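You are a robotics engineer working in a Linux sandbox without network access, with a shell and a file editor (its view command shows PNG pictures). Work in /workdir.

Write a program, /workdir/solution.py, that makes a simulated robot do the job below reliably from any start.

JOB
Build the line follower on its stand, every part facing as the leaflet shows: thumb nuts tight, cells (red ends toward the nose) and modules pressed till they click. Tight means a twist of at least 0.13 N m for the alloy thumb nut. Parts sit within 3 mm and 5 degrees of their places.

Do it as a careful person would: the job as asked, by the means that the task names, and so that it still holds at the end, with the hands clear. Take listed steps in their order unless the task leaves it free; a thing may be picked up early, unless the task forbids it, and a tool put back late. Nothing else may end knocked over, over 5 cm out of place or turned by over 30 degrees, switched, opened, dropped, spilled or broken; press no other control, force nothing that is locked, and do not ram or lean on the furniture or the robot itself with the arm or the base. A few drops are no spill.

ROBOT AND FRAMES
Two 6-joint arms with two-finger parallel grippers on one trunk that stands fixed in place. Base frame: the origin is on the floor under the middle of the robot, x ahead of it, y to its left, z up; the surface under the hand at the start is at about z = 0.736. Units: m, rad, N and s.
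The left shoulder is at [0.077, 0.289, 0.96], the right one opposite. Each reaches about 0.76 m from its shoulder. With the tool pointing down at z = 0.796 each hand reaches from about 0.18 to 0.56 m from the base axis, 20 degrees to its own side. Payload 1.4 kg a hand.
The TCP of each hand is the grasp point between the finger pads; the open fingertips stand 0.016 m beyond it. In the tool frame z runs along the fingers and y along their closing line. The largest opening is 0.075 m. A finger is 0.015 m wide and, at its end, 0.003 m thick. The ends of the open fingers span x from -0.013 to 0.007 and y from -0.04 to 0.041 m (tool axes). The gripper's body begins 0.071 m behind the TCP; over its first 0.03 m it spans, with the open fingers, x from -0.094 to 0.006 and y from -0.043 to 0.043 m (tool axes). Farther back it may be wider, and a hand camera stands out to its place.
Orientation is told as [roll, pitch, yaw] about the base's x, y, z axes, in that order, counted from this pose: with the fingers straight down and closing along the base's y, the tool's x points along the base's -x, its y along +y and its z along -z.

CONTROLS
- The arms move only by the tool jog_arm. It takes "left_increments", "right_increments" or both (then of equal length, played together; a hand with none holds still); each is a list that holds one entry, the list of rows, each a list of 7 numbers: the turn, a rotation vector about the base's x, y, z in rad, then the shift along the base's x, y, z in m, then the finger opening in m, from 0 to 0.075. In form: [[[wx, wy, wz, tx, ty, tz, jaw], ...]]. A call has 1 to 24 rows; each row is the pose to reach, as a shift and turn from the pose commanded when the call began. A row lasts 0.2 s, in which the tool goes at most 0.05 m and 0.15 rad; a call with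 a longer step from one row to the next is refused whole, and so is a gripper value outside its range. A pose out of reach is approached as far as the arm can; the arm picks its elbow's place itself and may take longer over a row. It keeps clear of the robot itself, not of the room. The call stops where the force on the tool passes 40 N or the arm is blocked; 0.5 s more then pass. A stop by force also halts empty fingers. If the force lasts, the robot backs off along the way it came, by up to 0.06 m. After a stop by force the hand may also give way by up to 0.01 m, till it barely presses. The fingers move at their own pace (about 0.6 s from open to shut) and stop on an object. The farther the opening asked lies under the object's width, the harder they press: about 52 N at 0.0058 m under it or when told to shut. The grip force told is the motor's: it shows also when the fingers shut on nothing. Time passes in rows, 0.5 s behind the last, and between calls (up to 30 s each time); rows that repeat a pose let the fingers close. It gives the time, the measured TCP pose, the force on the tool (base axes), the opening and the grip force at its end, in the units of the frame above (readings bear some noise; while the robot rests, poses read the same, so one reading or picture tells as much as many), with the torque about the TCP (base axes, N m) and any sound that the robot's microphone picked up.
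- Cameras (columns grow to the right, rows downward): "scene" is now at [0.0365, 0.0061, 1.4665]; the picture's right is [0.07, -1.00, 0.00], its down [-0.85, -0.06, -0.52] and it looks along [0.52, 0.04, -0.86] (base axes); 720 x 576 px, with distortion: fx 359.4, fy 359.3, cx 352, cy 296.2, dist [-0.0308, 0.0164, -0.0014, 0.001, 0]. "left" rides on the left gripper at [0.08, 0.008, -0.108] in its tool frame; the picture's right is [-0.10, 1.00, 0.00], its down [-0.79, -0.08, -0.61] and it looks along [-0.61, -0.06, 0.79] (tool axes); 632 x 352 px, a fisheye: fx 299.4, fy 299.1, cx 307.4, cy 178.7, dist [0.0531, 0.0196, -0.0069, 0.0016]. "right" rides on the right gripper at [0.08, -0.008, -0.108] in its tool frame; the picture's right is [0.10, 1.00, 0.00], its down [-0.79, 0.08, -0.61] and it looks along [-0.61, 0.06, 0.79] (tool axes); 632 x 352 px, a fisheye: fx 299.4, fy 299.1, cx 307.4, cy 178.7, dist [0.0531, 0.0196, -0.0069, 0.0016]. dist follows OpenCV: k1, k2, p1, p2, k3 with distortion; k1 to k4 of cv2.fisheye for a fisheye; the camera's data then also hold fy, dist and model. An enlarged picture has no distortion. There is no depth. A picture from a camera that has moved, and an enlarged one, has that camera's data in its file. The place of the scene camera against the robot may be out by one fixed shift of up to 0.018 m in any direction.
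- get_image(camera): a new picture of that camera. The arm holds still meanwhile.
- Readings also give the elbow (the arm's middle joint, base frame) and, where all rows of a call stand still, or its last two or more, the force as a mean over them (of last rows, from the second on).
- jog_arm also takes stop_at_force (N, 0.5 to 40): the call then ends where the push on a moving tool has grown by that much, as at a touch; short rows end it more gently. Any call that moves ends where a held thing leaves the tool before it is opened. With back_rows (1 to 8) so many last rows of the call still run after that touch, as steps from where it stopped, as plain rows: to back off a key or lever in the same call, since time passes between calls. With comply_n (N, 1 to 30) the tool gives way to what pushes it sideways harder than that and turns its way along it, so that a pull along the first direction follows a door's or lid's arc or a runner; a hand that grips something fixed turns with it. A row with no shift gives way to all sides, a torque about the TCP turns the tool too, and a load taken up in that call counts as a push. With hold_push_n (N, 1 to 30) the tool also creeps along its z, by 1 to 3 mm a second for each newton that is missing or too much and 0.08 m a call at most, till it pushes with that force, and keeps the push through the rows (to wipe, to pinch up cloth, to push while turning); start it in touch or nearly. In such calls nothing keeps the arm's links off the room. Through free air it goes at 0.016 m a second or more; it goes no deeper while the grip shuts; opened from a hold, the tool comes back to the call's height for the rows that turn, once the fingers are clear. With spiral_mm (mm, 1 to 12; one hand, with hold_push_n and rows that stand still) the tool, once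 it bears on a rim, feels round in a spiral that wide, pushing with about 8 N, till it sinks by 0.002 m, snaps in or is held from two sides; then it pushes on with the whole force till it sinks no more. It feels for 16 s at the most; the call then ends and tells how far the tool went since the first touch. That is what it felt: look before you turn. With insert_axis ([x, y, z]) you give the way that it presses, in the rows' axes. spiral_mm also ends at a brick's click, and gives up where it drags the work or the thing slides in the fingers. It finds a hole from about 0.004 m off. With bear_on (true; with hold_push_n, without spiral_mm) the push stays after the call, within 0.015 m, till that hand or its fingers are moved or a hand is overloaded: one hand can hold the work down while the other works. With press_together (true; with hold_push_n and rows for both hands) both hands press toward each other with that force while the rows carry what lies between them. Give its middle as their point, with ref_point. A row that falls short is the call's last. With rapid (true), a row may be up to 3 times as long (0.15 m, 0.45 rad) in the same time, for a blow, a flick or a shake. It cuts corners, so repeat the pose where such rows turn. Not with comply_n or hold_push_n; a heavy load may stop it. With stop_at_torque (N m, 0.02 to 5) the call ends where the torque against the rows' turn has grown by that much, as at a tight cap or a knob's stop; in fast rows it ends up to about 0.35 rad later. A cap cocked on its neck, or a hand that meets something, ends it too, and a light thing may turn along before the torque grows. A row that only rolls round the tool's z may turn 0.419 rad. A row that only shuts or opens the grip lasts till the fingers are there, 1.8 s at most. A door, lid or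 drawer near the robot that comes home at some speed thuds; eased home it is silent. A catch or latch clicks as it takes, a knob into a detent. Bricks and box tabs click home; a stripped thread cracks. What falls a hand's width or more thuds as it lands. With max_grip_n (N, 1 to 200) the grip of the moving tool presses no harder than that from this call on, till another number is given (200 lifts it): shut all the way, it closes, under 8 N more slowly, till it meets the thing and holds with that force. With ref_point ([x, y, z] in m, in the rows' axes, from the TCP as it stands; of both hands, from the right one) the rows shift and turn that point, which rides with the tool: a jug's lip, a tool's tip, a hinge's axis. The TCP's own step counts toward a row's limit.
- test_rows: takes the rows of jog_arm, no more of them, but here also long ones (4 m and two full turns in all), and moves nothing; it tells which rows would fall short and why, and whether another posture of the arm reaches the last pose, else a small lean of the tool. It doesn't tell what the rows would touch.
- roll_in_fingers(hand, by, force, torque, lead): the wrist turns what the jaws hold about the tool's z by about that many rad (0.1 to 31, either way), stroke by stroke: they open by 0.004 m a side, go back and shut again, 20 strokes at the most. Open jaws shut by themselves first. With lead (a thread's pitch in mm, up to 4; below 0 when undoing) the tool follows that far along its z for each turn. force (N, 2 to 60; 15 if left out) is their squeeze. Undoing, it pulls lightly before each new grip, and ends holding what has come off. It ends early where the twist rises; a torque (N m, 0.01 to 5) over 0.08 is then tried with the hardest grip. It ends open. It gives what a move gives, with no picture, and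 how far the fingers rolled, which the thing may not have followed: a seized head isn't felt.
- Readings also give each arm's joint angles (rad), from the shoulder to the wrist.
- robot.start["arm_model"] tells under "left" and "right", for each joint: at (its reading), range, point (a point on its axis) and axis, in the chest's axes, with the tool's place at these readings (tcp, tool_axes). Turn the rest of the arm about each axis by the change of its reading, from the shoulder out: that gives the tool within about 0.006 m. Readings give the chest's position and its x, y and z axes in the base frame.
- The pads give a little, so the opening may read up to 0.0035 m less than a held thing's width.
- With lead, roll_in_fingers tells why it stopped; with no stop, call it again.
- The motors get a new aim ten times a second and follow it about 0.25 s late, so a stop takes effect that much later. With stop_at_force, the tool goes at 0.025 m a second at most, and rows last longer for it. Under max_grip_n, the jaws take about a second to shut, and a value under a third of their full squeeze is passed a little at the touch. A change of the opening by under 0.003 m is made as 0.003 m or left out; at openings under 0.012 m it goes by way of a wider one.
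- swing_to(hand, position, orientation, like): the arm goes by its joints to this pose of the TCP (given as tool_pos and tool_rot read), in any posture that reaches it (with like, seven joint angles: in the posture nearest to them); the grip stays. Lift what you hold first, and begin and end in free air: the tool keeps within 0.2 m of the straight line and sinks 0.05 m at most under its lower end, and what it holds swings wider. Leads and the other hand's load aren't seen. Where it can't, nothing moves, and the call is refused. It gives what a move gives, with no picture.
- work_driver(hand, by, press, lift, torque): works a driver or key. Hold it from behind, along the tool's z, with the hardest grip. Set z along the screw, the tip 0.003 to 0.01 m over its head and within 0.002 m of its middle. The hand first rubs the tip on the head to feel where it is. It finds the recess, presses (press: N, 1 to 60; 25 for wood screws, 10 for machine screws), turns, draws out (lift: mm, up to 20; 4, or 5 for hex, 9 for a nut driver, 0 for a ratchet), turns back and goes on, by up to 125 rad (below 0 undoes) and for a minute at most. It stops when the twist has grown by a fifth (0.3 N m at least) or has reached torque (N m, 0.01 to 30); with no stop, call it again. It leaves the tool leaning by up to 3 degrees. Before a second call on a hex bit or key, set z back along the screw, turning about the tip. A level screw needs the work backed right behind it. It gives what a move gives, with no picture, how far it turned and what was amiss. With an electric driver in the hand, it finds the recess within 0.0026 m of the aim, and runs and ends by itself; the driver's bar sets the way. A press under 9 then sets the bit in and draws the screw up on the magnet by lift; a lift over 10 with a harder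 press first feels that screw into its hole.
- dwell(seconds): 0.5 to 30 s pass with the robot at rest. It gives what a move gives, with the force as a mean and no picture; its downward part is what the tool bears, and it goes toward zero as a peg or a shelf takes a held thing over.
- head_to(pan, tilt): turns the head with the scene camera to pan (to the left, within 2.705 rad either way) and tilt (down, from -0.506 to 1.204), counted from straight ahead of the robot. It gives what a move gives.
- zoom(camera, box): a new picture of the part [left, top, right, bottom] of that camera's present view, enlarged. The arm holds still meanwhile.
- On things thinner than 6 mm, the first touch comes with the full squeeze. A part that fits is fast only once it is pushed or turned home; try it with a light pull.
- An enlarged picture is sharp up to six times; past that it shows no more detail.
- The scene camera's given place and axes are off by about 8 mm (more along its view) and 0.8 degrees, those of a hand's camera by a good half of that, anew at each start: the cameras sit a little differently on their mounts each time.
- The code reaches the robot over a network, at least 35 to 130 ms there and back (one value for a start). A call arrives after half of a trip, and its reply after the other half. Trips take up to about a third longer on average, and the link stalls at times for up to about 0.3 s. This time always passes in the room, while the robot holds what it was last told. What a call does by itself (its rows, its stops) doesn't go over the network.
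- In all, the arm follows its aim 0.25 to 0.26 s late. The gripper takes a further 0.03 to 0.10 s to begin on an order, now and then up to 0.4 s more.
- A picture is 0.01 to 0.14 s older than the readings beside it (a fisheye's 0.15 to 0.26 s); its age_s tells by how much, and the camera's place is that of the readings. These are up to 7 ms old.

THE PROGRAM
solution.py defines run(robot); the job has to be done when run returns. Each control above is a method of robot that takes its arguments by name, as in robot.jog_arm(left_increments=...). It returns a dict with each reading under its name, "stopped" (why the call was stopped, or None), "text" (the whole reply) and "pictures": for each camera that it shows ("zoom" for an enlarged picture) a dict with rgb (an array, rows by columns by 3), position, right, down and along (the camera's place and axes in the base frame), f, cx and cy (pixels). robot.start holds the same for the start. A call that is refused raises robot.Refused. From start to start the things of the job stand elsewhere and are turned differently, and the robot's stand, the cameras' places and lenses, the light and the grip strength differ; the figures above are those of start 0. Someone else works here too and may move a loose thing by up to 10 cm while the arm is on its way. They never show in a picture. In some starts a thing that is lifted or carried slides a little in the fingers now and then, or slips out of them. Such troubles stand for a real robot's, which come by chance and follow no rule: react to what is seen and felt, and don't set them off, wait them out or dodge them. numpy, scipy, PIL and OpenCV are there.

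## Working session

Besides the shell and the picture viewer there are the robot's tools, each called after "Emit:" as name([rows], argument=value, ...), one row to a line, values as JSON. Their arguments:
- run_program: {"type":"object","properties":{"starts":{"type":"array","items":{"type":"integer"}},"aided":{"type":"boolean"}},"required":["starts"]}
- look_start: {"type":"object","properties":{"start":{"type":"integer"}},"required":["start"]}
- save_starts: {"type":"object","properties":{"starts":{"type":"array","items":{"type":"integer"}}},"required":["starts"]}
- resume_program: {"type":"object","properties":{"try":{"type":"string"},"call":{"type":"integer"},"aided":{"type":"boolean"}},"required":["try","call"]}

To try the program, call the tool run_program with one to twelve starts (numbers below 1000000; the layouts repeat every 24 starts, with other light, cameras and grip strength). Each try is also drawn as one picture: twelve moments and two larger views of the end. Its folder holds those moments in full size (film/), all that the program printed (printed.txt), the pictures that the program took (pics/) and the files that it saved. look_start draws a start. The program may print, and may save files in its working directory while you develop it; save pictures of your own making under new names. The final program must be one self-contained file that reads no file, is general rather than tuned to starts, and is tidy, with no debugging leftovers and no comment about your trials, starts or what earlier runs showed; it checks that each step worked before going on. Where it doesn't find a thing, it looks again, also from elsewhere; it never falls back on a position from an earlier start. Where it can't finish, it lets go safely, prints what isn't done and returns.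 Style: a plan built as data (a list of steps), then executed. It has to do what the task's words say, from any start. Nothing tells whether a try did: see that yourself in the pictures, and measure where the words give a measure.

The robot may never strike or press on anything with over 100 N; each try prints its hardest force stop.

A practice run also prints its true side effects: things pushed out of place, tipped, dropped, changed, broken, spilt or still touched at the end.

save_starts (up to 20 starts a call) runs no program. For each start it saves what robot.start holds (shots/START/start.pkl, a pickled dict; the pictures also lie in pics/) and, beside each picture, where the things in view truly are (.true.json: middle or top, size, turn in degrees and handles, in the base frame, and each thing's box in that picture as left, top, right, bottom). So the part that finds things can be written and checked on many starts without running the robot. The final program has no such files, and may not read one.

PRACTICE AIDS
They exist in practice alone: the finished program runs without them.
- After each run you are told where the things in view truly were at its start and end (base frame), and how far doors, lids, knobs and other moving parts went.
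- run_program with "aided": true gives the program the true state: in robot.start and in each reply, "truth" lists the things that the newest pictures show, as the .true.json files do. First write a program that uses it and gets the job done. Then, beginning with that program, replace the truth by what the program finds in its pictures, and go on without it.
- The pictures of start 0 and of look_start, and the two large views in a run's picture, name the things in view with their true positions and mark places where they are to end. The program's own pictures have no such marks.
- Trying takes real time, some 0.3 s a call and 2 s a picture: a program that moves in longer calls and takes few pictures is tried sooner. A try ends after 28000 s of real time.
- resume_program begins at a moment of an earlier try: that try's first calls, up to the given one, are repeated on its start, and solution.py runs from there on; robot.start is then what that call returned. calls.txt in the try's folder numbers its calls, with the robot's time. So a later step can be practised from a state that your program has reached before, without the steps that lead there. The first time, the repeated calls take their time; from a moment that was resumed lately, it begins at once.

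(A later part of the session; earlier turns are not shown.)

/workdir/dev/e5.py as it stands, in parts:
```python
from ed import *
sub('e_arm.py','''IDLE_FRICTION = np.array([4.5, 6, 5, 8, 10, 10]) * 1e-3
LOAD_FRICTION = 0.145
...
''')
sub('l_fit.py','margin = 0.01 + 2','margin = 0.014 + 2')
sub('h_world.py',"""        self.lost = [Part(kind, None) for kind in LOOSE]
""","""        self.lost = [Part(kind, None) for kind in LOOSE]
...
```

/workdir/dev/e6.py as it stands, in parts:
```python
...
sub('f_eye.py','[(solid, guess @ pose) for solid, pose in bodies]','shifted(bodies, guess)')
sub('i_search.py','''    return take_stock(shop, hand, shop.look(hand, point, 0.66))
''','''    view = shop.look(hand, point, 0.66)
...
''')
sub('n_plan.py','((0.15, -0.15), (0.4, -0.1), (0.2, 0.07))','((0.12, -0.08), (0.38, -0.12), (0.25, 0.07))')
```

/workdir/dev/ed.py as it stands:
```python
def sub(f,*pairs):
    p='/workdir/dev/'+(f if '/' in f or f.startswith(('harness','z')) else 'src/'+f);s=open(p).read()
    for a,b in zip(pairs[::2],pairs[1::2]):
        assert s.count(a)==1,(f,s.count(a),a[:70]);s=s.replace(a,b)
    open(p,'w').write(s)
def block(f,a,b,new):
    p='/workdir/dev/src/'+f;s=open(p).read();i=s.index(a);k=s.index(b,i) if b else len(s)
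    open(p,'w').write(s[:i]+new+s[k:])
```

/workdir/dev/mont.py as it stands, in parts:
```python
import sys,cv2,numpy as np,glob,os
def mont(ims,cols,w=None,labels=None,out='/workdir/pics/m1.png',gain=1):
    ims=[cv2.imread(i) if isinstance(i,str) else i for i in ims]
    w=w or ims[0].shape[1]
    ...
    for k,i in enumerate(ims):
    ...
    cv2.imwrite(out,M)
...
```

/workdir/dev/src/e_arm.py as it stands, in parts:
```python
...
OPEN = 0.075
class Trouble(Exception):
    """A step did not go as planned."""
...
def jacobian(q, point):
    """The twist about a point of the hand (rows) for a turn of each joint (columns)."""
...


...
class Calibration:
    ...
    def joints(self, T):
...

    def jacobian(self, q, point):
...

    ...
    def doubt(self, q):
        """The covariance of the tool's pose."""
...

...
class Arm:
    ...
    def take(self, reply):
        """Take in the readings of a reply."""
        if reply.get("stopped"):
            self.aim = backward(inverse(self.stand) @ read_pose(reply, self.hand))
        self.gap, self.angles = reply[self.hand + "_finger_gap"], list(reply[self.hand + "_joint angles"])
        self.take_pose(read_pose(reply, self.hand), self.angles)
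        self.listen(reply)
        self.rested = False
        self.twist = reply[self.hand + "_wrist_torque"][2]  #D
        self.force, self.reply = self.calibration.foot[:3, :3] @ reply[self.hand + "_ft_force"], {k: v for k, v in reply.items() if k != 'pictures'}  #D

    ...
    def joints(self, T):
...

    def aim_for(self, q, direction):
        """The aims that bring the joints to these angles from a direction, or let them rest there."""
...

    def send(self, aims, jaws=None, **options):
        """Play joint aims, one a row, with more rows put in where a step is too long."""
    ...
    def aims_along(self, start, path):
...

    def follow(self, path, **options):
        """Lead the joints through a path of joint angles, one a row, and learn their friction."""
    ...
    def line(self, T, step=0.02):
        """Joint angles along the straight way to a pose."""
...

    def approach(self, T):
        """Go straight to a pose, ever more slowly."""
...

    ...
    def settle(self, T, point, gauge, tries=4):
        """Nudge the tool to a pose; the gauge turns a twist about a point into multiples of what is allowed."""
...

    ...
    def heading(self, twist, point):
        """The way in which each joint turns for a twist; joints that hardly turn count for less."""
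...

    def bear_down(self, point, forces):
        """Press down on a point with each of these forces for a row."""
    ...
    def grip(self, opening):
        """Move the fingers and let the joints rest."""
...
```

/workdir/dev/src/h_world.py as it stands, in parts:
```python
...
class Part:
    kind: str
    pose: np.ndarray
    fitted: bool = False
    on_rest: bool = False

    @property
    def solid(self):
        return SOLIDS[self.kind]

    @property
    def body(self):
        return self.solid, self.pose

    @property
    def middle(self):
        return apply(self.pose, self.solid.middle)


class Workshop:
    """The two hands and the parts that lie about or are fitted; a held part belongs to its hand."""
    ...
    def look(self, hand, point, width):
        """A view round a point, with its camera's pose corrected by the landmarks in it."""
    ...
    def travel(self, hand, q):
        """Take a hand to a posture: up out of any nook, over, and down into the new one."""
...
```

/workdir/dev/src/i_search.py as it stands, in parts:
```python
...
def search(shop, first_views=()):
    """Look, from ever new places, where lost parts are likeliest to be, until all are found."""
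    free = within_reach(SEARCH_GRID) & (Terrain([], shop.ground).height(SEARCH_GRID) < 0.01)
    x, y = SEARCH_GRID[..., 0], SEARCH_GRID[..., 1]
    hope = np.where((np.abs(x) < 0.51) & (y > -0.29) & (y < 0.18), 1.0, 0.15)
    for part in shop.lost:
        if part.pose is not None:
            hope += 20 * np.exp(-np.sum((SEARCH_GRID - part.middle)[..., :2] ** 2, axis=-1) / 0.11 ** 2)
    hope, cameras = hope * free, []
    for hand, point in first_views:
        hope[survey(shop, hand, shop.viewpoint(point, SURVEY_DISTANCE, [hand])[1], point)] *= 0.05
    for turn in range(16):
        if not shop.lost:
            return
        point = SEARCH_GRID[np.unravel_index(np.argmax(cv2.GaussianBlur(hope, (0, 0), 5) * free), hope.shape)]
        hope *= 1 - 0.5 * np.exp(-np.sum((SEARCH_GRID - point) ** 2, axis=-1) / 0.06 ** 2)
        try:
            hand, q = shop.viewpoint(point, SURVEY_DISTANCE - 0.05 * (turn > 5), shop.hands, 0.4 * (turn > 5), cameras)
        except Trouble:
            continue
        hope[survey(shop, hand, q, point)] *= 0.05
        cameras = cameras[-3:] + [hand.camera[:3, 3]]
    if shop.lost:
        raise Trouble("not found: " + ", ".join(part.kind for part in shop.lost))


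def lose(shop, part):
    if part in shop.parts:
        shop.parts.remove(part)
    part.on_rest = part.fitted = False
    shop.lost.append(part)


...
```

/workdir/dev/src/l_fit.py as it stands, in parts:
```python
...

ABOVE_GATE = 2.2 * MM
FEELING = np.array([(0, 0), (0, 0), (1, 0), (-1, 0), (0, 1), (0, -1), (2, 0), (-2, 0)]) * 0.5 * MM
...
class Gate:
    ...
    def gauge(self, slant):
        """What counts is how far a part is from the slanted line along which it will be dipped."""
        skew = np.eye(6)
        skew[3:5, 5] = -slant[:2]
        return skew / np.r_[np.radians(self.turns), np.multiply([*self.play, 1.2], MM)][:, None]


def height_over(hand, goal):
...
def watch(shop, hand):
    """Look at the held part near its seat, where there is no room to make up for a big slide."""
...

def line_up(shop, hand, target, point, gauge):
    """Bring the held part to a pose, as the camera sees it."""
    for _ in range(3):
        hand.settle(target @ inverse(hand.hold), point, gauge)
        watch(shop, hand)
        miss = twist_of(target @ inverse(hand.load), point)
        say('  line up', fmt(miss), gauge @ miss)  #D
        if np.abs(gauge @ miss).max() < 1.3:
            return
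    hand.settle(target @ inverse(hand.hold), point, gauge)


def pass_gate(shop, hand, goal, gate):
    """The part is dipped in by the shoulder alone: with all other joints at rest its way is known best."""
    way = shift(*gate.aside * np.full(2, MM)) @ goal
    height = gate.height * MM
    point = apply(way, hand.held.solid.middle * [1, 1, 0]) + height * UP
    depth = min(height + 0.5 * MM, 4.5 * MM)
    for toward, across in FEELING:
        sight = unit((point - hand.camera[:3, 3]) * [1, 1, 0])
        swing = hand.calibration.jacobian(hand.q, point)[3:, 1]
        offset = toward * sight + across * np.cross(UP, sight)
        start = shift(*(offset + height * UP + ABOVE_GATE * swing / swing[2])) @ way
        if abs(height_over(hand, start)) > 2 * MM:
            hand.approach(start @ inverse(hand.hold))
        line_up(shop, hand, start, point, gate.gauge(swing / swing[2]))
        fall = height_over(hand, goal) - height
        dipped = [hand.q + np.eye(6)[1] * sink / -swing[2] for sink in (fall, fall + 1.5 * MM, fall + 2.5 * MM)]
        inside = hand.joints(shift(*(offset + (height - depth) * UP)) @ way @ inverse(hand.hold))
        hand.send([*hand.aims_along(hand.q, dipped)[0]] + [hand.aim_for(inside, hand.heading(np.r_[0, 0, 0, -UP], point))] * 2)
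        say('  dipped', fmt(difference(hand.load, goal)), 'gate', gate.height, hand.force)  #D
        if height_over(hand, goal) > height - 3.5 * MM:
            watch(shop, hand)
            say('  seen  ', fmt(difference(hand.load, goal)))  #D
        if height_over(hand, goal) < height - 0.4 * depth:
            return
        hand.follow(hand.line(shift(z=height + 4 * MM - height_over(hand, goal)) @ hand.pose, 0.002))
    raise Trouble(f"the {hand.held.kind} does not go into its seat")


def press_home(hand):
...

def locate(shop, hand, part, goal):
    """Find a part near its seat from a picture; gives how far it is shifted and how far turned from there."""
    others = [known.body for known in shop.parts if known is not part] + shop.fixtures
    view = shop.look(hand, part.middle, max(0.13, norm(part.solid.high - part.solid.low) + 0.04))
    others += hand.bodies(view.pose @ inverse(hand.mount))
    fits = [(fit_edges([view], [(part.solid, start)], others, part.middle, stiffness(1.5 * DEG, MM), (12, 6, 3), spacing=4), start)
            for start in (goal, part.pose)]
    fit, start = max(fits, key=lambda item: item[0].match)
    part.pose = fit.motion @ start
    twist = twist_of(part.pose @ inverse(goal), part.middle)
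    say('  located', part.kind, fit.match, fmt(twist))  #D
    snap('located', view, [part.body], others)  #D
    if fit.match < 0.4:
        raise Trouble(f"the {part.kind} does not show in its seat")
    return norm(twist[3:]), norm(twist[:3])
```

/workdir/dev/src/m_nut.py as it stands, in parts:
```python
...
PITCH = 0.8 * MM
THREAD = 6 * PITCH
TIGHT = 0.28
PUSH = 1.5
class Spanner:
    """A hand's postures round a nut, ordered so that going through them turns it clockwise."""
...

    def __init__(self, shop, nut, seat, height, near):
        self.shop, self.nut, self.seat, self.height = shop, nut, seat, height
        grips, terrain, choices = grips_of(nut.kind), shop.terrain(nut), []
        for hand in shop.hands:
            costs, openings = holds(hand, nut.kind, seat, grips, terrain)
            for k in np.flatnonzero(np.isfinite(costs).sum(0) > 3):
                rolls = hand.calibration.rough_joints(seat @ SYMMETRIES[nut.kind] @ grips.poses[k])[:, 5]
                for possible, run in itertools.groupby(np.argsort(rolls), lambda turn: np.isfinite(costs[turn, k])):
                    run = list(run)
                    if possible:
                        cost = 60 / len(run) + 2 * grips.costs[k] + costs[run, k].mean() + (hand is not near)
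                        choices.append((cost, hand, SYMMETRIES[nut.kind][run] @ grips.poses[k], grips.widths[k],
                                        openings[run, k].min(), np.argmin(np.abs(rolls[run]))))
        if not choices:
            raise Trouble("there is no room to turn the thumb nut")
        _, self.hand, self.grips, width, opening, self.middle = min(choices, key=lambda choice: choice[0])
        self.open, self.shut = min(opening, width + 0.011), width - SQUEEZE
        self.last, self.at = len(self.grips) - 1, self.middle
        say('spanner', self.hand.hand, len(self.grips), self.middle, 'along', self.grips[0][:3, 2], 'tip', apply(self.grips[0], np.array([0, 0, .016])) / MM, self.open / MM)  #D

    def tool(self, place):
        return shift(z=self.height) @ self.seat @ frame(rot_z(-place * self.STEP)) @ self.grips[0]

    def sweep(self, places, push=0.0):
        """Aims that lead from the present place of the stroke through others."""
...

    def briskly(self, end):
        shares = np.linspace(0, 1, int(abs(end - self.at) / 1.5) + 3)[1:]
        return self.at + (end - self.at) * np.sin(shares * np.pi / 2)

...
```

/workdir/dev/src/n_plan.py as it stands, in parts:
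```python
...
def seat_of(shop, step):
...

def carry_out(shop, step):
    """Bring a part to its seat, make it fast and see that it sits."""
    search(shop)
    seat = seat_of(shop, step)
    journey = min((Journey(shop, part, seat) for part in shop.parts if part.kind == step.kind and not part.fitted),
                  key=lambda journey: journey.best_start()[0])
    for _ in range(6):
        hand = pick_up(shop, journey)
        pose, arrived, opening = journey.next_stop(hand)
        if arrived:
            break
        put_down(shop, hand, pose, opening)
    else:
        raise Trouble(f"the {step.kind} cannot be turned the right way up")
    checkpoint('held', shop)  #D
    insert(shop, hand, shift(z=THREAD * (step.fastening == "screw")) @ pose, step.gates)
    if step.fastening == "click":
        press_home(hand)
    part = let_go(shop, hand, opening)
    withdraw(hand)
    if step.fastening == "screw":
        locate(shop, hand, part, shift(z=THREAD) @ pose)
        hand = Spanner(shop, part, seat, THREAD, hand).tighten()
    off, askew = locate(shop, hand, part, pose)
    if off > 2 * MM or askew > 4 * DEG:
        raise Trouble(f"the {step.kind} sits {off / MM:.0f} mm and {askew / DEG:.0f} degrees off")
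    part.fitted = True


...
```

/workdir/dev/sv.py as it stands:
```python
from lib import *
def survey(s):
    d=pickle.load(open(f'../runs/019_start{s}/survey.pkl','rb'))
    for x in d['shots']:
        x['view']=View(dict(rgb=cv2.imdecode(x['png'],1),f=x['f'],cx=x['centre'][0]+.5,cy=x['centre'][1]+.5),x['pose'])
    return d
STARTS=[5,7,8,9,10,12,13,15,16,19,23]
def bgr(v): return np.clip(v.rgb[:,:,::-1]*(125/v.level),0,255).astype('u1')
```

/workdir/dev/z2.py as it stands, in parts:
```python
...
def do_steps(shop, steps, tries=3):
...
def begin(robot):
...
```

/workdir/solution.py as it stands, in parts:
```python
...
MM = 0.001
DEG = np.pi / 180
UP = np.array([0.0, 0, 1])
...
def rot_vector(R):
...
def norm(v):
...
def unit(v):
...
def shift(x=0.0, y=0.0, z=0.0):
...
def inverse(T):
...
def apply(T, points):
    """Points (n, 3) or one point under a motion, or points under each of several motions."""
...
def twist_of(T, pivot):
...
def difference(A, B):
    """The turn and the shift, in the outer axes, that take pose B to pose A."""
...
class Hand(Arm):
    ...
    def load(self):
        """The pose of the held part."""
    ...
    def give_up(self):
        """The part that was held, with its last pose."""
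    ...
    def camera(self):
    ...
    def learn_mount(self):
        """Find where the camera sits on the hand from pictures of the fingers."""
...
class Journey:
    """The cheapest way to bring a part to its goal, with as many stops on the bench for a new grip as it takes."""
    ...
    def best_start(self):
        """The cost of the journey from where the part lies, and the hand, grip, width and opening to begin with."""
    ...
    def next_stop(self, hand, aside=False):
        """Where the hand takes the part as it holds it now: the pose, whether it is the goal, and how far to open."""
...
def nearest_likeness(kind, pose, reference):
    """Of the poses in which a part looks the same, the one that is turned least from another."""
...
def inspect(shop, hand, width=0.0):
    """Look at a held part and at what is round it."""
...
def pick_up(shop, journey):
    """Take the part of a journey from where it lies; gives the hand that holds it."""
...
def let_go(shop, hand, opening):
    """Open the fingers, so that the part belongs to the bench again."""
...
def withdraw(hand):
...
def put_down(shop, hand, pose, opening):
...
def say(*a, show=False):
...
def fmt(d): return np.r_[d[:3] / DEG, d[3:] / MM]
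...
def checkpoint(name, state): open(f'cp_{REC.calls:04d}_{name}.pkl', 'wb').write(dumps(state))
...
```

```bash
cd /workdir/dev; cat > p1.py <<'E'
from ed import *
sub('e_arm.py','''        self.twist = reply[self.hand + "_wrist_torque"][2]  #D
''','','''        self.rested = False
''','''        self.twist, self.rested = reply[self.hand + "_wrist_torque"][2], False
''')
sub('l_fit.py','ABOVE_GATE = 2.2 * MM','ABOVE_GATE = 3.2 * MM','[*self.play, 1.2]','[*self.play, 2.0]')
block('l_fit.py','def line_up(','def locate(','''def line_up(shop, hand, target, point, gauge):
    """Bring the held part to a pose: roughly at first, and finely once the camera has seen it close by."""
    for _ in range(3):
        hand.settle(target @ inverse(hand.hold), point, gauge / 3, 2)
        watch(shop, hand)
        miss = twist_of(target @ inverse(hand.load), point)
        say('  line up', fmt(miss), gauge @ miss)  #D
        if norm(miss[3:]) < 5 * MM:
            break
    hand.settle(target @ inverse(hand.hold), point, gauge, 8)
    say('  lined  ', gauge @ twist_of(target @ inverse(hand.load), point))  #D


def pass_gate(shop, hand, goal, gate, floor):
    """The part is dipped in by the shoulder alone: with all other joints at rest its way is known best."""
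    way = shift(*gate.aside * np.full(2, MM)) @ goal
    height = gate.height * MM
    point = apply(way, hand.held.solid.middle * [1, 1, 0]) + height * UP
    depth = min(height - floor + 0.5 * MM, 4.5 * MM)
    for toward, across in FEELING:
        if height_over(hand, goal) < height - 0.4 * depth:
            return
        sight = unit((point - hand.camera[:3, 3]) * [1, 1, 0])
        swing = hand.calibration.jacobian(hand.q, point)[3:, 1]
        offset = toward * sight + across * np.cross(UP, sight)
        start = shift(*(offset + height * UP + ABOVE_GATE * swing / swing[2])) @ way
        if height_over(hand, start) < -2 * MM:
            hand.follow(hand.line(shift(z=MM - height_over(hand, start)) @ hand.pose, 0.002))
        elif height_over(hand, start) > 2.5 * MM:
            hand.approach(start @ inverse(hand.hold))
        line_up(shop, hand, start, point, gate.gauge(swing / swing[2]))
        fall = height_over(hand, goal) - height
        dipped = [hand.q + np.eye(6)[1] * sink / -swing[2] for sink in (fall, fall + 1.5 * MM, fall + 2.5 * MM)]
        inside = hand.joints(shift(*(offset + (height - depth) * UP)) @ way @ inverse(hand.hold))
        hand.send([*hand.aims_along(hand.q, dipped)[0]] + [hand.aim_for(inside, hand.heading(np.r_[0, 0, 0, -UP], point))] * 2)
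        say('  dipped', fmt(difference(hand.load, goal)), 'gate', gate.height, hand.force)  #D
        if height_over(hand, goal) > height - 0.75 * depth:
            watch(shop, hand)
            say('  seen  ', fmt(difference(hand.load, goal)))  #D
    if height_over(hand, goal) > height - 0.4 * depth:
        raise Trouble(f"the {hand.held.kind} does not go into its seat")


def press_home(hand):
    """Press harder and harder until the part clicks, and then once more, as its seat may have a second catch."""
    point = apply(hand.load, hand.held.solid.middle)
    for force in (19, 26, 31, 33):
        clicked = hand.clicks
        hand.bear_down(point, force * np.array([0.3, 0.6, 0.85, 1, 1, 1, 0.6, 0.25, 0]))
        say('  pressed', force, hand.clicks, hand.load[:3, 3] / MM, hand.force)  #D
        if clicked:
            return
    if not hand.clicks:
        raise Trouble(f"the {hand.held.kind} does not click")


def insert(shop, hand, goal, gates):
    """Lead the held part down through its gates until it rests."""
    margin = 0.014 + 2 * np.sqrt(hand.calibration.doubt(hand.joints(goal @ inverse(hand.hold)))[5, 5])
    above = shift(*gates[0].aside * np.full(2, MM), gates[0].height * MM + margin) @ goal
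    shop.travel(hand, hand.joints(above @ inverse(hand.hold)))
    inspect(shop, hand, 0.2)
    hand.clicks = 0
    for gate, floor in zip(gates, [gate.height * MM + ABOVE_GATE for gate in gates[1:]] + [0]):
        pass_gate(shop, hand, goal, gate, floor)
    if height_over(hand, goal) > 1.5 * MM:
        hand.approach(shift(z=-0.5 * MM) @ goal @ inverse(hand.hold))
    say('  down', fmt(difference(hand.load, goal)), hand.force)  #D


''')
sub('m_nut.py','TIGHT = 0.28','TIGHT = 0.15\nWRIST_DRAG = 0.07')
block('m_nut.py','    def briskly(',None,'''    def steps_to(self, end, pace):
        return np.linspace(self.at, end, int(abs(end - self.at) / pace) + 2)[1:]

    def stroke(self, start, end=None):
        """Open, go back, shut and, if an end is given, turn the nut briskly."""
        back = [self.hand.aim, *self.sweep(self.steps_to(start, 1.55))]
        self.at = start
        turn = [] if end is None else self.sweep(self.steps_to(end, 1.55), PUSH)
        reply = self.hand.send(back + back[-1:] + turn, [self.open] * len(back) + [self.shut] * (len(turn) + 1), rapid=True)
        if reply["stopped"]:
            raise Trouble(f"the hand was stopped at the thumb nut: {reply['stopped']}")
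        self.advance()

    def advance(self):
        turn = self.hand.pose[:3, :3] @ self.tool(self.last / 2)[:3, :3].T
        place = self.last / 2 - rot_vector(turn)[2] / self.STEP
        self.nut.thread = max(0.0, self.nut.thread - (place - self.at) * self.STEP / (2 * np.pi) * PITCH)
        self.at = place
        say('  stroke', place, self.nut.thread / MM, 'gap', self.hand.gap / MM, 'twist', self.hand.twist, fmt(difference(self.hand.pose, self.tool(place)))[3:])  #D
        if self.hand.gap < self.shut + 0.003:
            raise Trouble("the fingers have lost the thumb nut")

    def resists(self):
        """With a new grip, where the wrist reads truest, try a short turn: a tight nut holds the hand back."""
        self.stroke(max(0, min(self.middle, self.last - 1)))
        twists = []
        for step in (0.3, 0.3, 0.3):
            self.hand.send(self.sweep([self.at + step], PUSH) * 2)
            self.advance()
            twists.append(self.hand.twist - WRIST_DRAG)
        self.hand.grip(self.shut)
        return max(twists) > TIGHT

    def tighten(self):
        """Run the nut down briskly, then with a feel for its stop, until it has twice withstood the twist of a tight one."""
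        hand, nut = self.hand, self.nut
        hand.jaw = self.open
        self.shop.travel(hand, hand.joints(shift(z=0.02) @ self.tool(self.at)))
        self.shop.look(hand, nut.middle, 0.2)
        hand.approach(self.tool(self.at))
        while nut.thread > 0.3 * PITCH:
            self.stroke(0, min(self.last, (nut.thread / PITCH - 0.12) * 2 * np.pi / self.STEP))
        for _ in range(int(7 * 2 * np.pi / self.STEP / self.last)):
            self.stroke(0)
            reply = hand.send(self.sweep(self.steps_to(self.last, 0.52), PUSH), stop_at_torque=0.16)
            self.advance()
            if (reply["stopped"] or hand.twist > TIGHT + WRIST_DRAG) and self.resists() and self.resists():
                hand.grip(self.open)
                withdraw(hand)
                return hand
        raise Trouble("the thumb nut does not get tight")
''')
sub('m_nut.py','seat, height, near):','seat, near):','self.shop, self.nut, self.seat, self.height = shop, nut, seat, height','self.shop, self.nut, self.seat = shop, nut, seat','shift(z=self.height)','shift(z=self.nut.thread)')
sub('h_world.py','''    on_rest: bool = False
''','''    on_rest: bool = False
    thread: float = 0.0
''')
block('n_plan.py','def carry_out(',None,'''def fetch(shop, step, seat):
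    """Take up a part for a seat, with stops for a new grip if need be; gives the hand, the part's pose in the seat and the opening there."""
    journeys = [Journey(shop, part, seat) for part in shop.parts if part.kind == step.kind and not part.fitted]
    if not journeys:
        raise Trouble(f"no {step.kind} is to be found")
    journey = min(journeys, key=lambda journey: journey.best_start()[0])
    for _ in range(6):
        hand = pick_up(shop, journey)
        pose, arrived, opening = journey.next_stop(hand)
        if arrived:
            return hand, pose, opening
        put_down(shop, hand, pose, opening)
    raise Trouble(f"the {step.kind} cannot be turned the right way up")


def verify(shop, hand, part, pose):
    off, askew = locate(shop, hand, part, pose)
    if off > 3.5 * MM or askew > 7 * DEG:
        raise Trouble(f"the {part.kind} sits {off / MM:.0f} mm and {askew / DEG:.0f} degrees off")


def carry_out(shop, step):
    """Bring a part to its seat, make it fast and see that it sits."""
    seat = seat_of(shop, step)
    part = next((part for part in shop.parts if part.fitted == step.name), None)
    if part is None:
        hand, pose, opening = fetch(shop, step, seat)
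        checkpoint('held', shop)  #D
        hand.held.thread = THREAD * (step.fastening == "screw")
        pose = shift(z=hand.held.thread) @ pose
        insert(shop, hand, pose, step.gates)
        if step.fastening == "click":
            press_home(hand)
        part = let_go(shop, hand, opening)
        withdraw(hand)
        verify(shop, hand, part, pose)
        part.fitted = step.name
    if step.fastening == "screw":
        verify(shop, Spanner(shop, part, seat).tighten(), part, nearest_likeness(part.kind, seat, part.pose))


def recover(shop):
    """After a trouble, get both hands empty and look for what is lost."""
    for hand in shop.hands:
        part = hand.held
        if part and hand.empty:
            lose(shop, hand.give_up())
        elif part:
            pose, _, opening = Journey(shop, part, hand.load).next_stop(hand, aside=True)
            put_down(shop, hand, pose, opening)
        elif hand.gap > hand.jaw + 0.002:
            hand.grip(min(hand.gap + 0.008, OPEN))
    search(shop)


def get_ready(robot):
    shop = Workshop(robot)
    for hand in shop.hands:
        hand.learn_mount()
    search(shop, [(hand, np.array([-x * hand.side, y, 0])) for hand in shop.hands[::-1]
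                  for x, y in ((0.12, -0.08), (0.38, -0.12), (0.25, 0.07))])
    return shop


def run(robot):
    pass
''')
sub('m_nut.py','seat, near):','seat):','(hand is not near)','(norm(hand.pose[:3, 3] - nut.middle) > 0.1)')
sub('h_world.py','fitted: bool = False','fitted: str = ""')
sub('i_search.py','''    if shop.lost:
        raise Trouble("not found: " + ", ".join(part.kind for part in shop.lost))
''','','part.on_rest = part.fitted = False','part.on_rest, part.fitted = False, ""')
E
python p1.py; grep -n "fitted" src/g_sight.py; cat > z3.py <<'E'
def experiment(robot):
    do_steps(begin(robot), range(4, 15), 1)
E
python build.py; cp ../solution.py sv.py; ls -la sv.py; python build.py z2.py z3.py ../runs/027_start12/cp_0241_after3.pkl
```

```text
-rw-r--r-- 1 agent agent 119324 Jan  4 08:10 sv.py
resume 027_start12 241
```

```bash
cd /workdir/dev; grep -l "sv" *.py | tr '\n' ' '; cat lib.py | head -40; cat pk.py; ls __pycache__ | head -30
```

```text
lib.py sv.py u1.py u2.py u3.py u4.py import glob,json,pickle,time,sys,os
for _f in sorted(glob.glob('/workdir/dev/src/*.py')): exec(compile(open(_f).read(),_f,'exec'))
from mont import mont
np.set_printoptions(precision=3,suppress=True,linewidth=200)
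def load(f):
    p=json.load(open(f+'.json'));p['rgb']=cv2.imread(f+'.png')[:,:,::-1].copy();return p
def campose(p):
    U,_,V=np.linalg.svd(np.c_[p['right'],p['down'],p['along']]);return frame(U@V,p['position'])
def overlay(view,bodies,others=(),scale=2,crop=None,gain=None,spacing=3,col=(0,255,0)):
    line=outline(view,list(bodies),list(others),spacing)
    gain=gain or 130/view.level
    im=cv2.resize(np.clip(view.rgb[:,:,::-1]*gain,0,255).astype('u1'),None,fx=scale,fy=scale,interpolation=cv2.INTER_CUBIC)
    for u in np.round((line.pixels+.5)*scale-.5).astype(int): im[u[1],u[0]]=col; im[u[1],min(u[0]+1,im.shape[1]-1)]=col
    if crop is True and len(line.pixels):
        c=(line.pixels.min(0)+line.pixels.max(0))/2*scale;h=(np.ptp(line.pixels,axis=0).max()/2+12)*scale
        im=cv2.getRectSubPix(im,(int(2*h),int(2*h)),(float(int(c[0]))+.5,float(int(c[1]))+.5))
    elif crop not in (None,True): im=im[int(crop[1]*scale):int(crop[3]*scale),int(crop[0]*scale):int(crop[2]*scale)]
    return im
def render(view,bodies,step=1):
    u,v=np.meshgrid(np.arange(0,view.size[0],step),np.arange(0,view.size[1],step))
    d,c,o,_=trace(view,bodies,np.c_[u.ravel(),v.ravel()].astype(float))
    return c.reshape(*u.shape,3)[:,:,::-1].astype('u1')
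def say(*a,**k):
    if os.environ.get('SAY'): print(*a)
def snap(*a,**k): pass
def fmt(d): return np.r_[d[:3] / DEG, d[3:] / MM]
exec(open('/workdir/dev/pk.py').read())
def keep(*a): pass
def checkpoint(*a): pass
IDLE_FRICTION = np.array([4.5, 6, 5, 8, 10, 10]) * 1e-3; LOAD_FRICTION=.14; SAG=np.full(6,.035)
def folder(run): return glob.glob(f'/workdir/runs/{run}' + ('' if '_' in run else '_*'))[0]
def stored(run,call):
    shop,hand,p=loads(open(f'{folder(run)}/v{call:04d}.pkl','rb'));p['rgb']=cv2.imdecode(p['rgb'],1)[:,:,::-1].copy();return shop,hand,p
def replay(run,call):
    shop,hand,p=stored(run,call);shop.ground=Terrain(shop.fixtures+shop.room)
    class R:
        n=call
        def zoom(s,**k): s.n+=1;return dict(text='',pictures=dict(zoom=stored(run,s.n-1)[2]))
    hand.robot=R();hand.rested=True;return shop,hand
def dumps(state):
    import io
    class P(pickle.Pickler):
        def persistent_id(s, o):
            if o is REC: return 'robot'
            if isinstance(o, Terrain): return 'terrain'
            if isinstance(o, Solid):
                for k, v in dict(SOLIDS, CHASSIS=CHASSIS, BENCH=BENCH, WALLS=WALLS, PLINTH=PLINTH).items():
                    if o is v: return k
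                return float(2 * (abs(o.corners[0, 1]) - FINGER[0][3] * MM))
    f = io.BytesIO(); P(f).dump(state); return f.getvalue()
def loads(f):
    class U(pickle.Unpickler):
        def persistent_load(s, k): return gripper(k) if isinstance(k, float) else globals().get('REC') if k == 'robot' else None if k == 'terrain' else SOLIDS.get(k) or globals()[k]
        def find_class(s, m, n): return globals()[n] if n in globals() and isinstance(globals()[n], type) and not m.startswith('numpy') else super().find_class(m, n)
    return U(f).load()ls: cannot access '__pycache__': No such file or directory
```

```bash
cd /workdir/dev; echo "from lib import *" > sv.py; nohup python u6.py 0 1 3 4 6 8 15 > u6.out 2>&1 &
```

```text
(no output)
```

Emit:
resume_program(try="027_start12", call=241, aided=true)

```text
start 12: the program ran to its end; ended at 535 s after 67 calls; force stops 0; side effects: none; picture: runs/030_start12/film.png
truly, at the start (base frame, m): drive unit middle [0.47, 0.47, 0.778], turned -82.0 degrees; drive unit middle [0.484, 0.371, 0.778], turned -82.0 degrees; clamp bar middle [0.422, 0.541, 0.761], turned -82.0 degrees; upper deck middle [0.598, -0.106, 0.762], turned -82.0 degrees; lithium cell middle [0.395, 0.635, 0.743], turned 73.0 degrees; line sensor middle [0.446, -0.031, 0.753], turned -82.0 degrees; lithium cell middle [0.587, 0.363, 0.755], turned 76.0 degrees; line sensor middle [0.651, -0.199, 0.753], turned -152.0 degrees; alloy thumb nut middle [0.594, 0.145, 0.752], turned -96.0 degrees; alloy thumb nut middle [0.513, -0.158, 0.752], turned -167.0 degrees; alloy thumb nut middle [0.367, -0.098, 0.74], turned -113.0 degrees; controller board middle [0.412, -0.262, 0.749], turned -88.0 degrees; driver module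 middle [0.569, -0.238, 0.755], turned -52.0 degrees; buzzer module middle [0.556, -0.177, 0.755], turned -75.0 degrees; range sensor middle [0.483, -0.277, 0.754], turned -78.0 degrees
truly, at the end (base frame, m): drive unit middle [0.552, 0.046, 0.782], turned 98.0 degrees; drive unit middle [0.471, 0.035, 0.782], turned -82.0 degrees; clamp bar middle [0.511, 0.041, 0.797], turned -82.0 degrees; upper deck middle [0.598, -0.105, 0.762], turned -82.0 degrees; lithium cell middle [0.515, 0.144, 0.781], turned -82.0 degrees; line sensor middle [0.446, -0.031, 0.753], turned -82.0 degrees; lithium cell middle [0.48, 0.14, 0.781], turned -82.0 degrees; line sensor middle [0.651, -0.199, 0.753], turned -152.0 degrees; alloy thumb nut middle [0.594, 0.145, 0.752], turned -96.0 degrees; alloy thumb nut middle [0.513, -0.158, 0.752], turned -167.0 degrees; alloy thumb nut middle [0.512, 0.041, 0.806], turned 87.0 degrees; controller board middle [0.41, -0.263, 0.748], turned -85.0 degrees; driver module middle [0.569, -0.238, 0.755], turned -52.0 degrees; buzzer module middle [0.556, -0.177, 0.755], turned -75.0 degrees; range sensor middle [0.483, -0.277, 0.754], turned -78.0 degrees
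TROUBLE 6 the deck is no longer where it was
calls 308 sim 534 real 157
```

```bash
cd /workdir/dev; cat u6.out; ./L 030 190 | grep -v "look\|  held" | tail -60
```

```text
0 dri1L dri2L cla2L thu2R cel1L cel9LL dec5R thu1L thu3R buz3R dri9RL con2L ran(90)7RL lin!! lin4R 11s
1 dri1R dri2R cla7LR thu1R cel1R cel1R dec1R thu1R thu1R buz2R dri4R con2R ran(90)!! lin1R lin1R 7s
3 dri2R dri8LR cla8LR thu1R cel6LR cel!! dec3R thu2R thu1R buz2R dri1R con1R ran(90)13RRR lin2R lin9RL 12s
4 dri1L dri4L cla2L thu3R cel1L cel1L dec5R thu4R thu(180)!! buz5R dri3R con4R ran(90)12RRL lin1L lin1L 7s
6 dri1L dri9LR cla3L thu3R cel2L cel2L dec5R thu1L thu!! buz4L dri7RL con3R ran(90)12RRL lin1L lin2L 12s
8 dri1L dri4L cla2L thu3L cel1L cel4L dec5R thu1L thu2L buz(180)11LL dri(158)15RLL con(177)!! ran(90)12RRL lin2L lin9RL 12s
15 dri1L dri3L cla2L thu3L cel1L cel1L dec13RL thu4L thu(90)11RR buz!! dri!! con8RL ran(99)3L lin2L lin3L 12s
[258 456s] nudge [0. 9.95 0. 0. 4.89 4.79] [0. 4.27 1.85 -2.05 0.06 5.53]
[259 457s] nudge [0. 4.73 0. 0. 4.54 -1.79] [0. 10.37 0.52 1.73 5.91 -1.21]
[260 458s] nudge [0. -5.95 0. 0. 0. 4.75] [0. -6.15 -0.85 1.05 0. 0.]
[260 458s] lined [0.18 0.05 0.25 0.29 0.97 -0.16]
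[261 460s] dipped [-0.59 -0.01 -0.1 0.35 0.34 4.34] gate 9 [3.84 6.87 5.29]
[262 461s] down [0.21 -0.12 -0.2 0.54 0.29 4.33] [2.27 6.67 0.9]
[263 464s] SOUND heard: snap None
[263 464s] pressed 19 1 [12.72 17.53 33.81] [-0.03 -0.9 -1.7]
[264 466s] pressed 26 1 [12.75 17.44 32.92] [-0.41 -2.47 0.7]
[267 468s] located cell 0.85 [0.07 0.72 -0.56 -0.18 0.08 0.05]
[267 468s] TRUTH cell [11.1 17.5 35.5] y0 t27 chass [-0.4 -0.1 37.5] y0 t0
[267 468s] done 4 38 s 26 calls
[267 468s] === STEP 5 near cell
[267 468s] start cell 1.72 left width 18.0 34.0 along [-0.11 0.18 -0.98] tip [-0.12 -2.55 4.41] 1
[268 474s] travel left 16 to [-195.27 114. 49.39] miss [0.08 -0.03 -0.21 -0.25 1.06 -0.02] None
[270 474s] study [-195.5 118.85 9.1] [('cell', 142, 2076, 996, 0.66), ('cell', 142, 2076, 996, 0.66), ('cell', 7, 2076, 996, 0.67), ('cell', 7, 1299, 993, 0.22)]
[270 474s] found off by [0.03 0.04 0.18 0.89 1.5 -0.09]
[271 476s] at grip [0.31 -0.12 0.06 1.06 0.77 0.91]
[272 477s] nudge [0. 0. 0. 0. -5.07 12.61] [0. 0.26 -2.5 0.7 -5.41 10.18]
[273 479s] nudge [-4.42 0. 0. 5.89 -12.99 -9.28] [-3.61 0.02 -0.86 3.17 -9.12 -3.64]
[274 480s] nudge [0. 0. 0. 0. 0. 7.59] [0. 0.48 0.03 0.61 0. 7.21]
[275 481s] nudge [0. 0. 0. 0. 0. -2.31] [0. 0.1 -3.63 3.07 0. -6.14]
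[275 481s] settled [0.17 0.77 -0.42 0.37 0.62 1.81] [0. -1.51 -0.8]
[276 482s] gripped 17.0 of 18.0 39.6
[278 483s] held 0.73 [-0.06 -1.64 -0.46 0.22 0.25 0.17]
[278 483s] stop 0.04 True [12. -17.5 35.] tilt 150.0 along [0.16 -0. -0.99] 34.0
[279 488s] travel left 17 to [8.9 -17.82 77.96] miss [-0.14 0.09 0.07 -0.08 -0.08 0.04] None
[280 488s] held 0.79 [0.04 -0.31 0.32 -0.05 -0.16 -0.08]
[282 490s] held 0.74 [-0.05 0.25 -0.32 0.05 0.09 0.06]
[282 490s] line up [0.08 -0.17 -0.58 0.3 -1.1 1.33] [0.02 -0.12 -0.39 0.06 -1.02 0.66]
[283 492s] nudge [0. -3.23 0. 6.05 5.25 7.3] [0. -1.75 1.94 15.85 5.23 8.21]
[284 493s] nudge [0. -2.61 0. -11.45 0. 0.] [0. 0.21 -0.45 -9.78 0. 0.]
[284 493s] lined [0.11 -0.06 -0.06 0.4 0.16 0.53]
[285 495s] dipped [-0.55 0.15 0.09 -1.13 -0.58 9.65] gate 15 [3.33 3.8 4.29]
[287 497s] nudge [0. 0. 0. -10.17 4.57 0.] [0. -0.48 0.68 -6.98 4.54 0.]
[288 497s] held 0.78 [0.02 1.22 0.14 -0.21 -0.04 -0.02]
[288 497s] line up [0.63 -1.13 0.15 0.36 0.98 0.11] [0.16 -1.13 0.15 1.13 1.18 0.06]
[289 499s] nudge [8.41 0. 0. 0. 21.85 13.47] [6.73 -1.69 1.94 -1.73 16.94 9.83]
[289 499s] lined [0.24 -0.26 0.4 0.8 0.76 -0.]
[290 501s] dipped [-0.26 -0.09 -0.4 0.38 0.43 6.86] gate 9 [3.01 3.54 7.09]
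[291 501s] held 0.79 [0.09 2.65 0.47 1.04 -0.09 0.03]
[291 501s] seen [-0.33 2.54 -0.87 -0.85 0.06 6.18]
[292 503s] down [0.68 0.56 -0.43 -1.06 0.35 6.51] [3.43 4.7 0.79]
[293 505s] SOUND heard: snap None
[293 505s] pressed 19 1 [11.12 -17.51 35.91] [-1.59 -2.81 -4.4]
[294 508s] pressed 26 1 [11.21 -17.49 35.69] [0.15 -0.42 0.4]
[297 510s] located cell 0.77 [-0.76 0.22 -0.39 0.42 -0.1 -0.46]
[297 510s] TRUTH cell [12.1 17.3 35.5] y0 t27 cell [11.3 -17.9 35.5] y0 t14 chass [-0.4 -0.1 37.5] y0 t0
[297 510s] done 5 42 s 30 calls
[297 510s] === STEP 6 upper deck
[297 510s] start deck 6.84 right width 48.7 64.7 along [0. 0.71 -0.71] tip [13.5 5.3 5.96] 1
[298 514s] travel left 12 to [-228.92 -238.32 338.2] miss [-0.43 -0.2 0.2 -0.93 -2.54 0.72] None
[299 518s] travel right 15 to [286.09 62.39 65.06] miss [1.64 -0.9 0.2 1.39 3.4 5.78] None
[301 518s] study [271.2 65. 16.49] [('deck', 179, 6496, 4000, 0.33), ('deck', 0, 5600, 3776, 0.22), ('deck', 179, 6496, 4000, 0.33), ('deck', 179, 6496, 4000, 0.33)]
[302 518s] study [267.13 64.6 7.] [('deck', 179, 6381, 3995, 0.33), ('deck', 179, 6381, 3995, 0.33), ('deck', 179, 6381, 3995, 0.33), ('deck', 0, 6226, 4003, 0.19)]
[302 518s] TROUBLE 6 the deck is no longer where it was
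[303 527s] travel right 11 to [353.98 13.88 147.55] miss [-0.25 -1.08 1.09 -0.09 2.24 1.95] None
[305 527s] study [261.6 66.23 7.] [('deck', 179, 14828, 9058, 0.29), ('deck', 179, 14828, 9058, 0.29), ('deck', 179, 14821, 9057, 0.29), ('deck', 0, 16576, 9012, 0.19)]
[306 534s] travel right 5 to [464.46 17.39 183.76] miss [1.66 -1.81 1.33 5.23 5.18 26.56] None
[308 534s] study [260.01 62.76 7.] [('deck', 179, 14118, 8710, 0.61), ('deck', 179, 14118, 8710, 0.61), ('deck', 179, 14117, 8714, 0.6), ('deck', 0, 15085, 9299, 0.46)]
```

```bash
cd /workdir/dev; ./M 030 2 600 300 301 307 308
```

```text
(no output)
```

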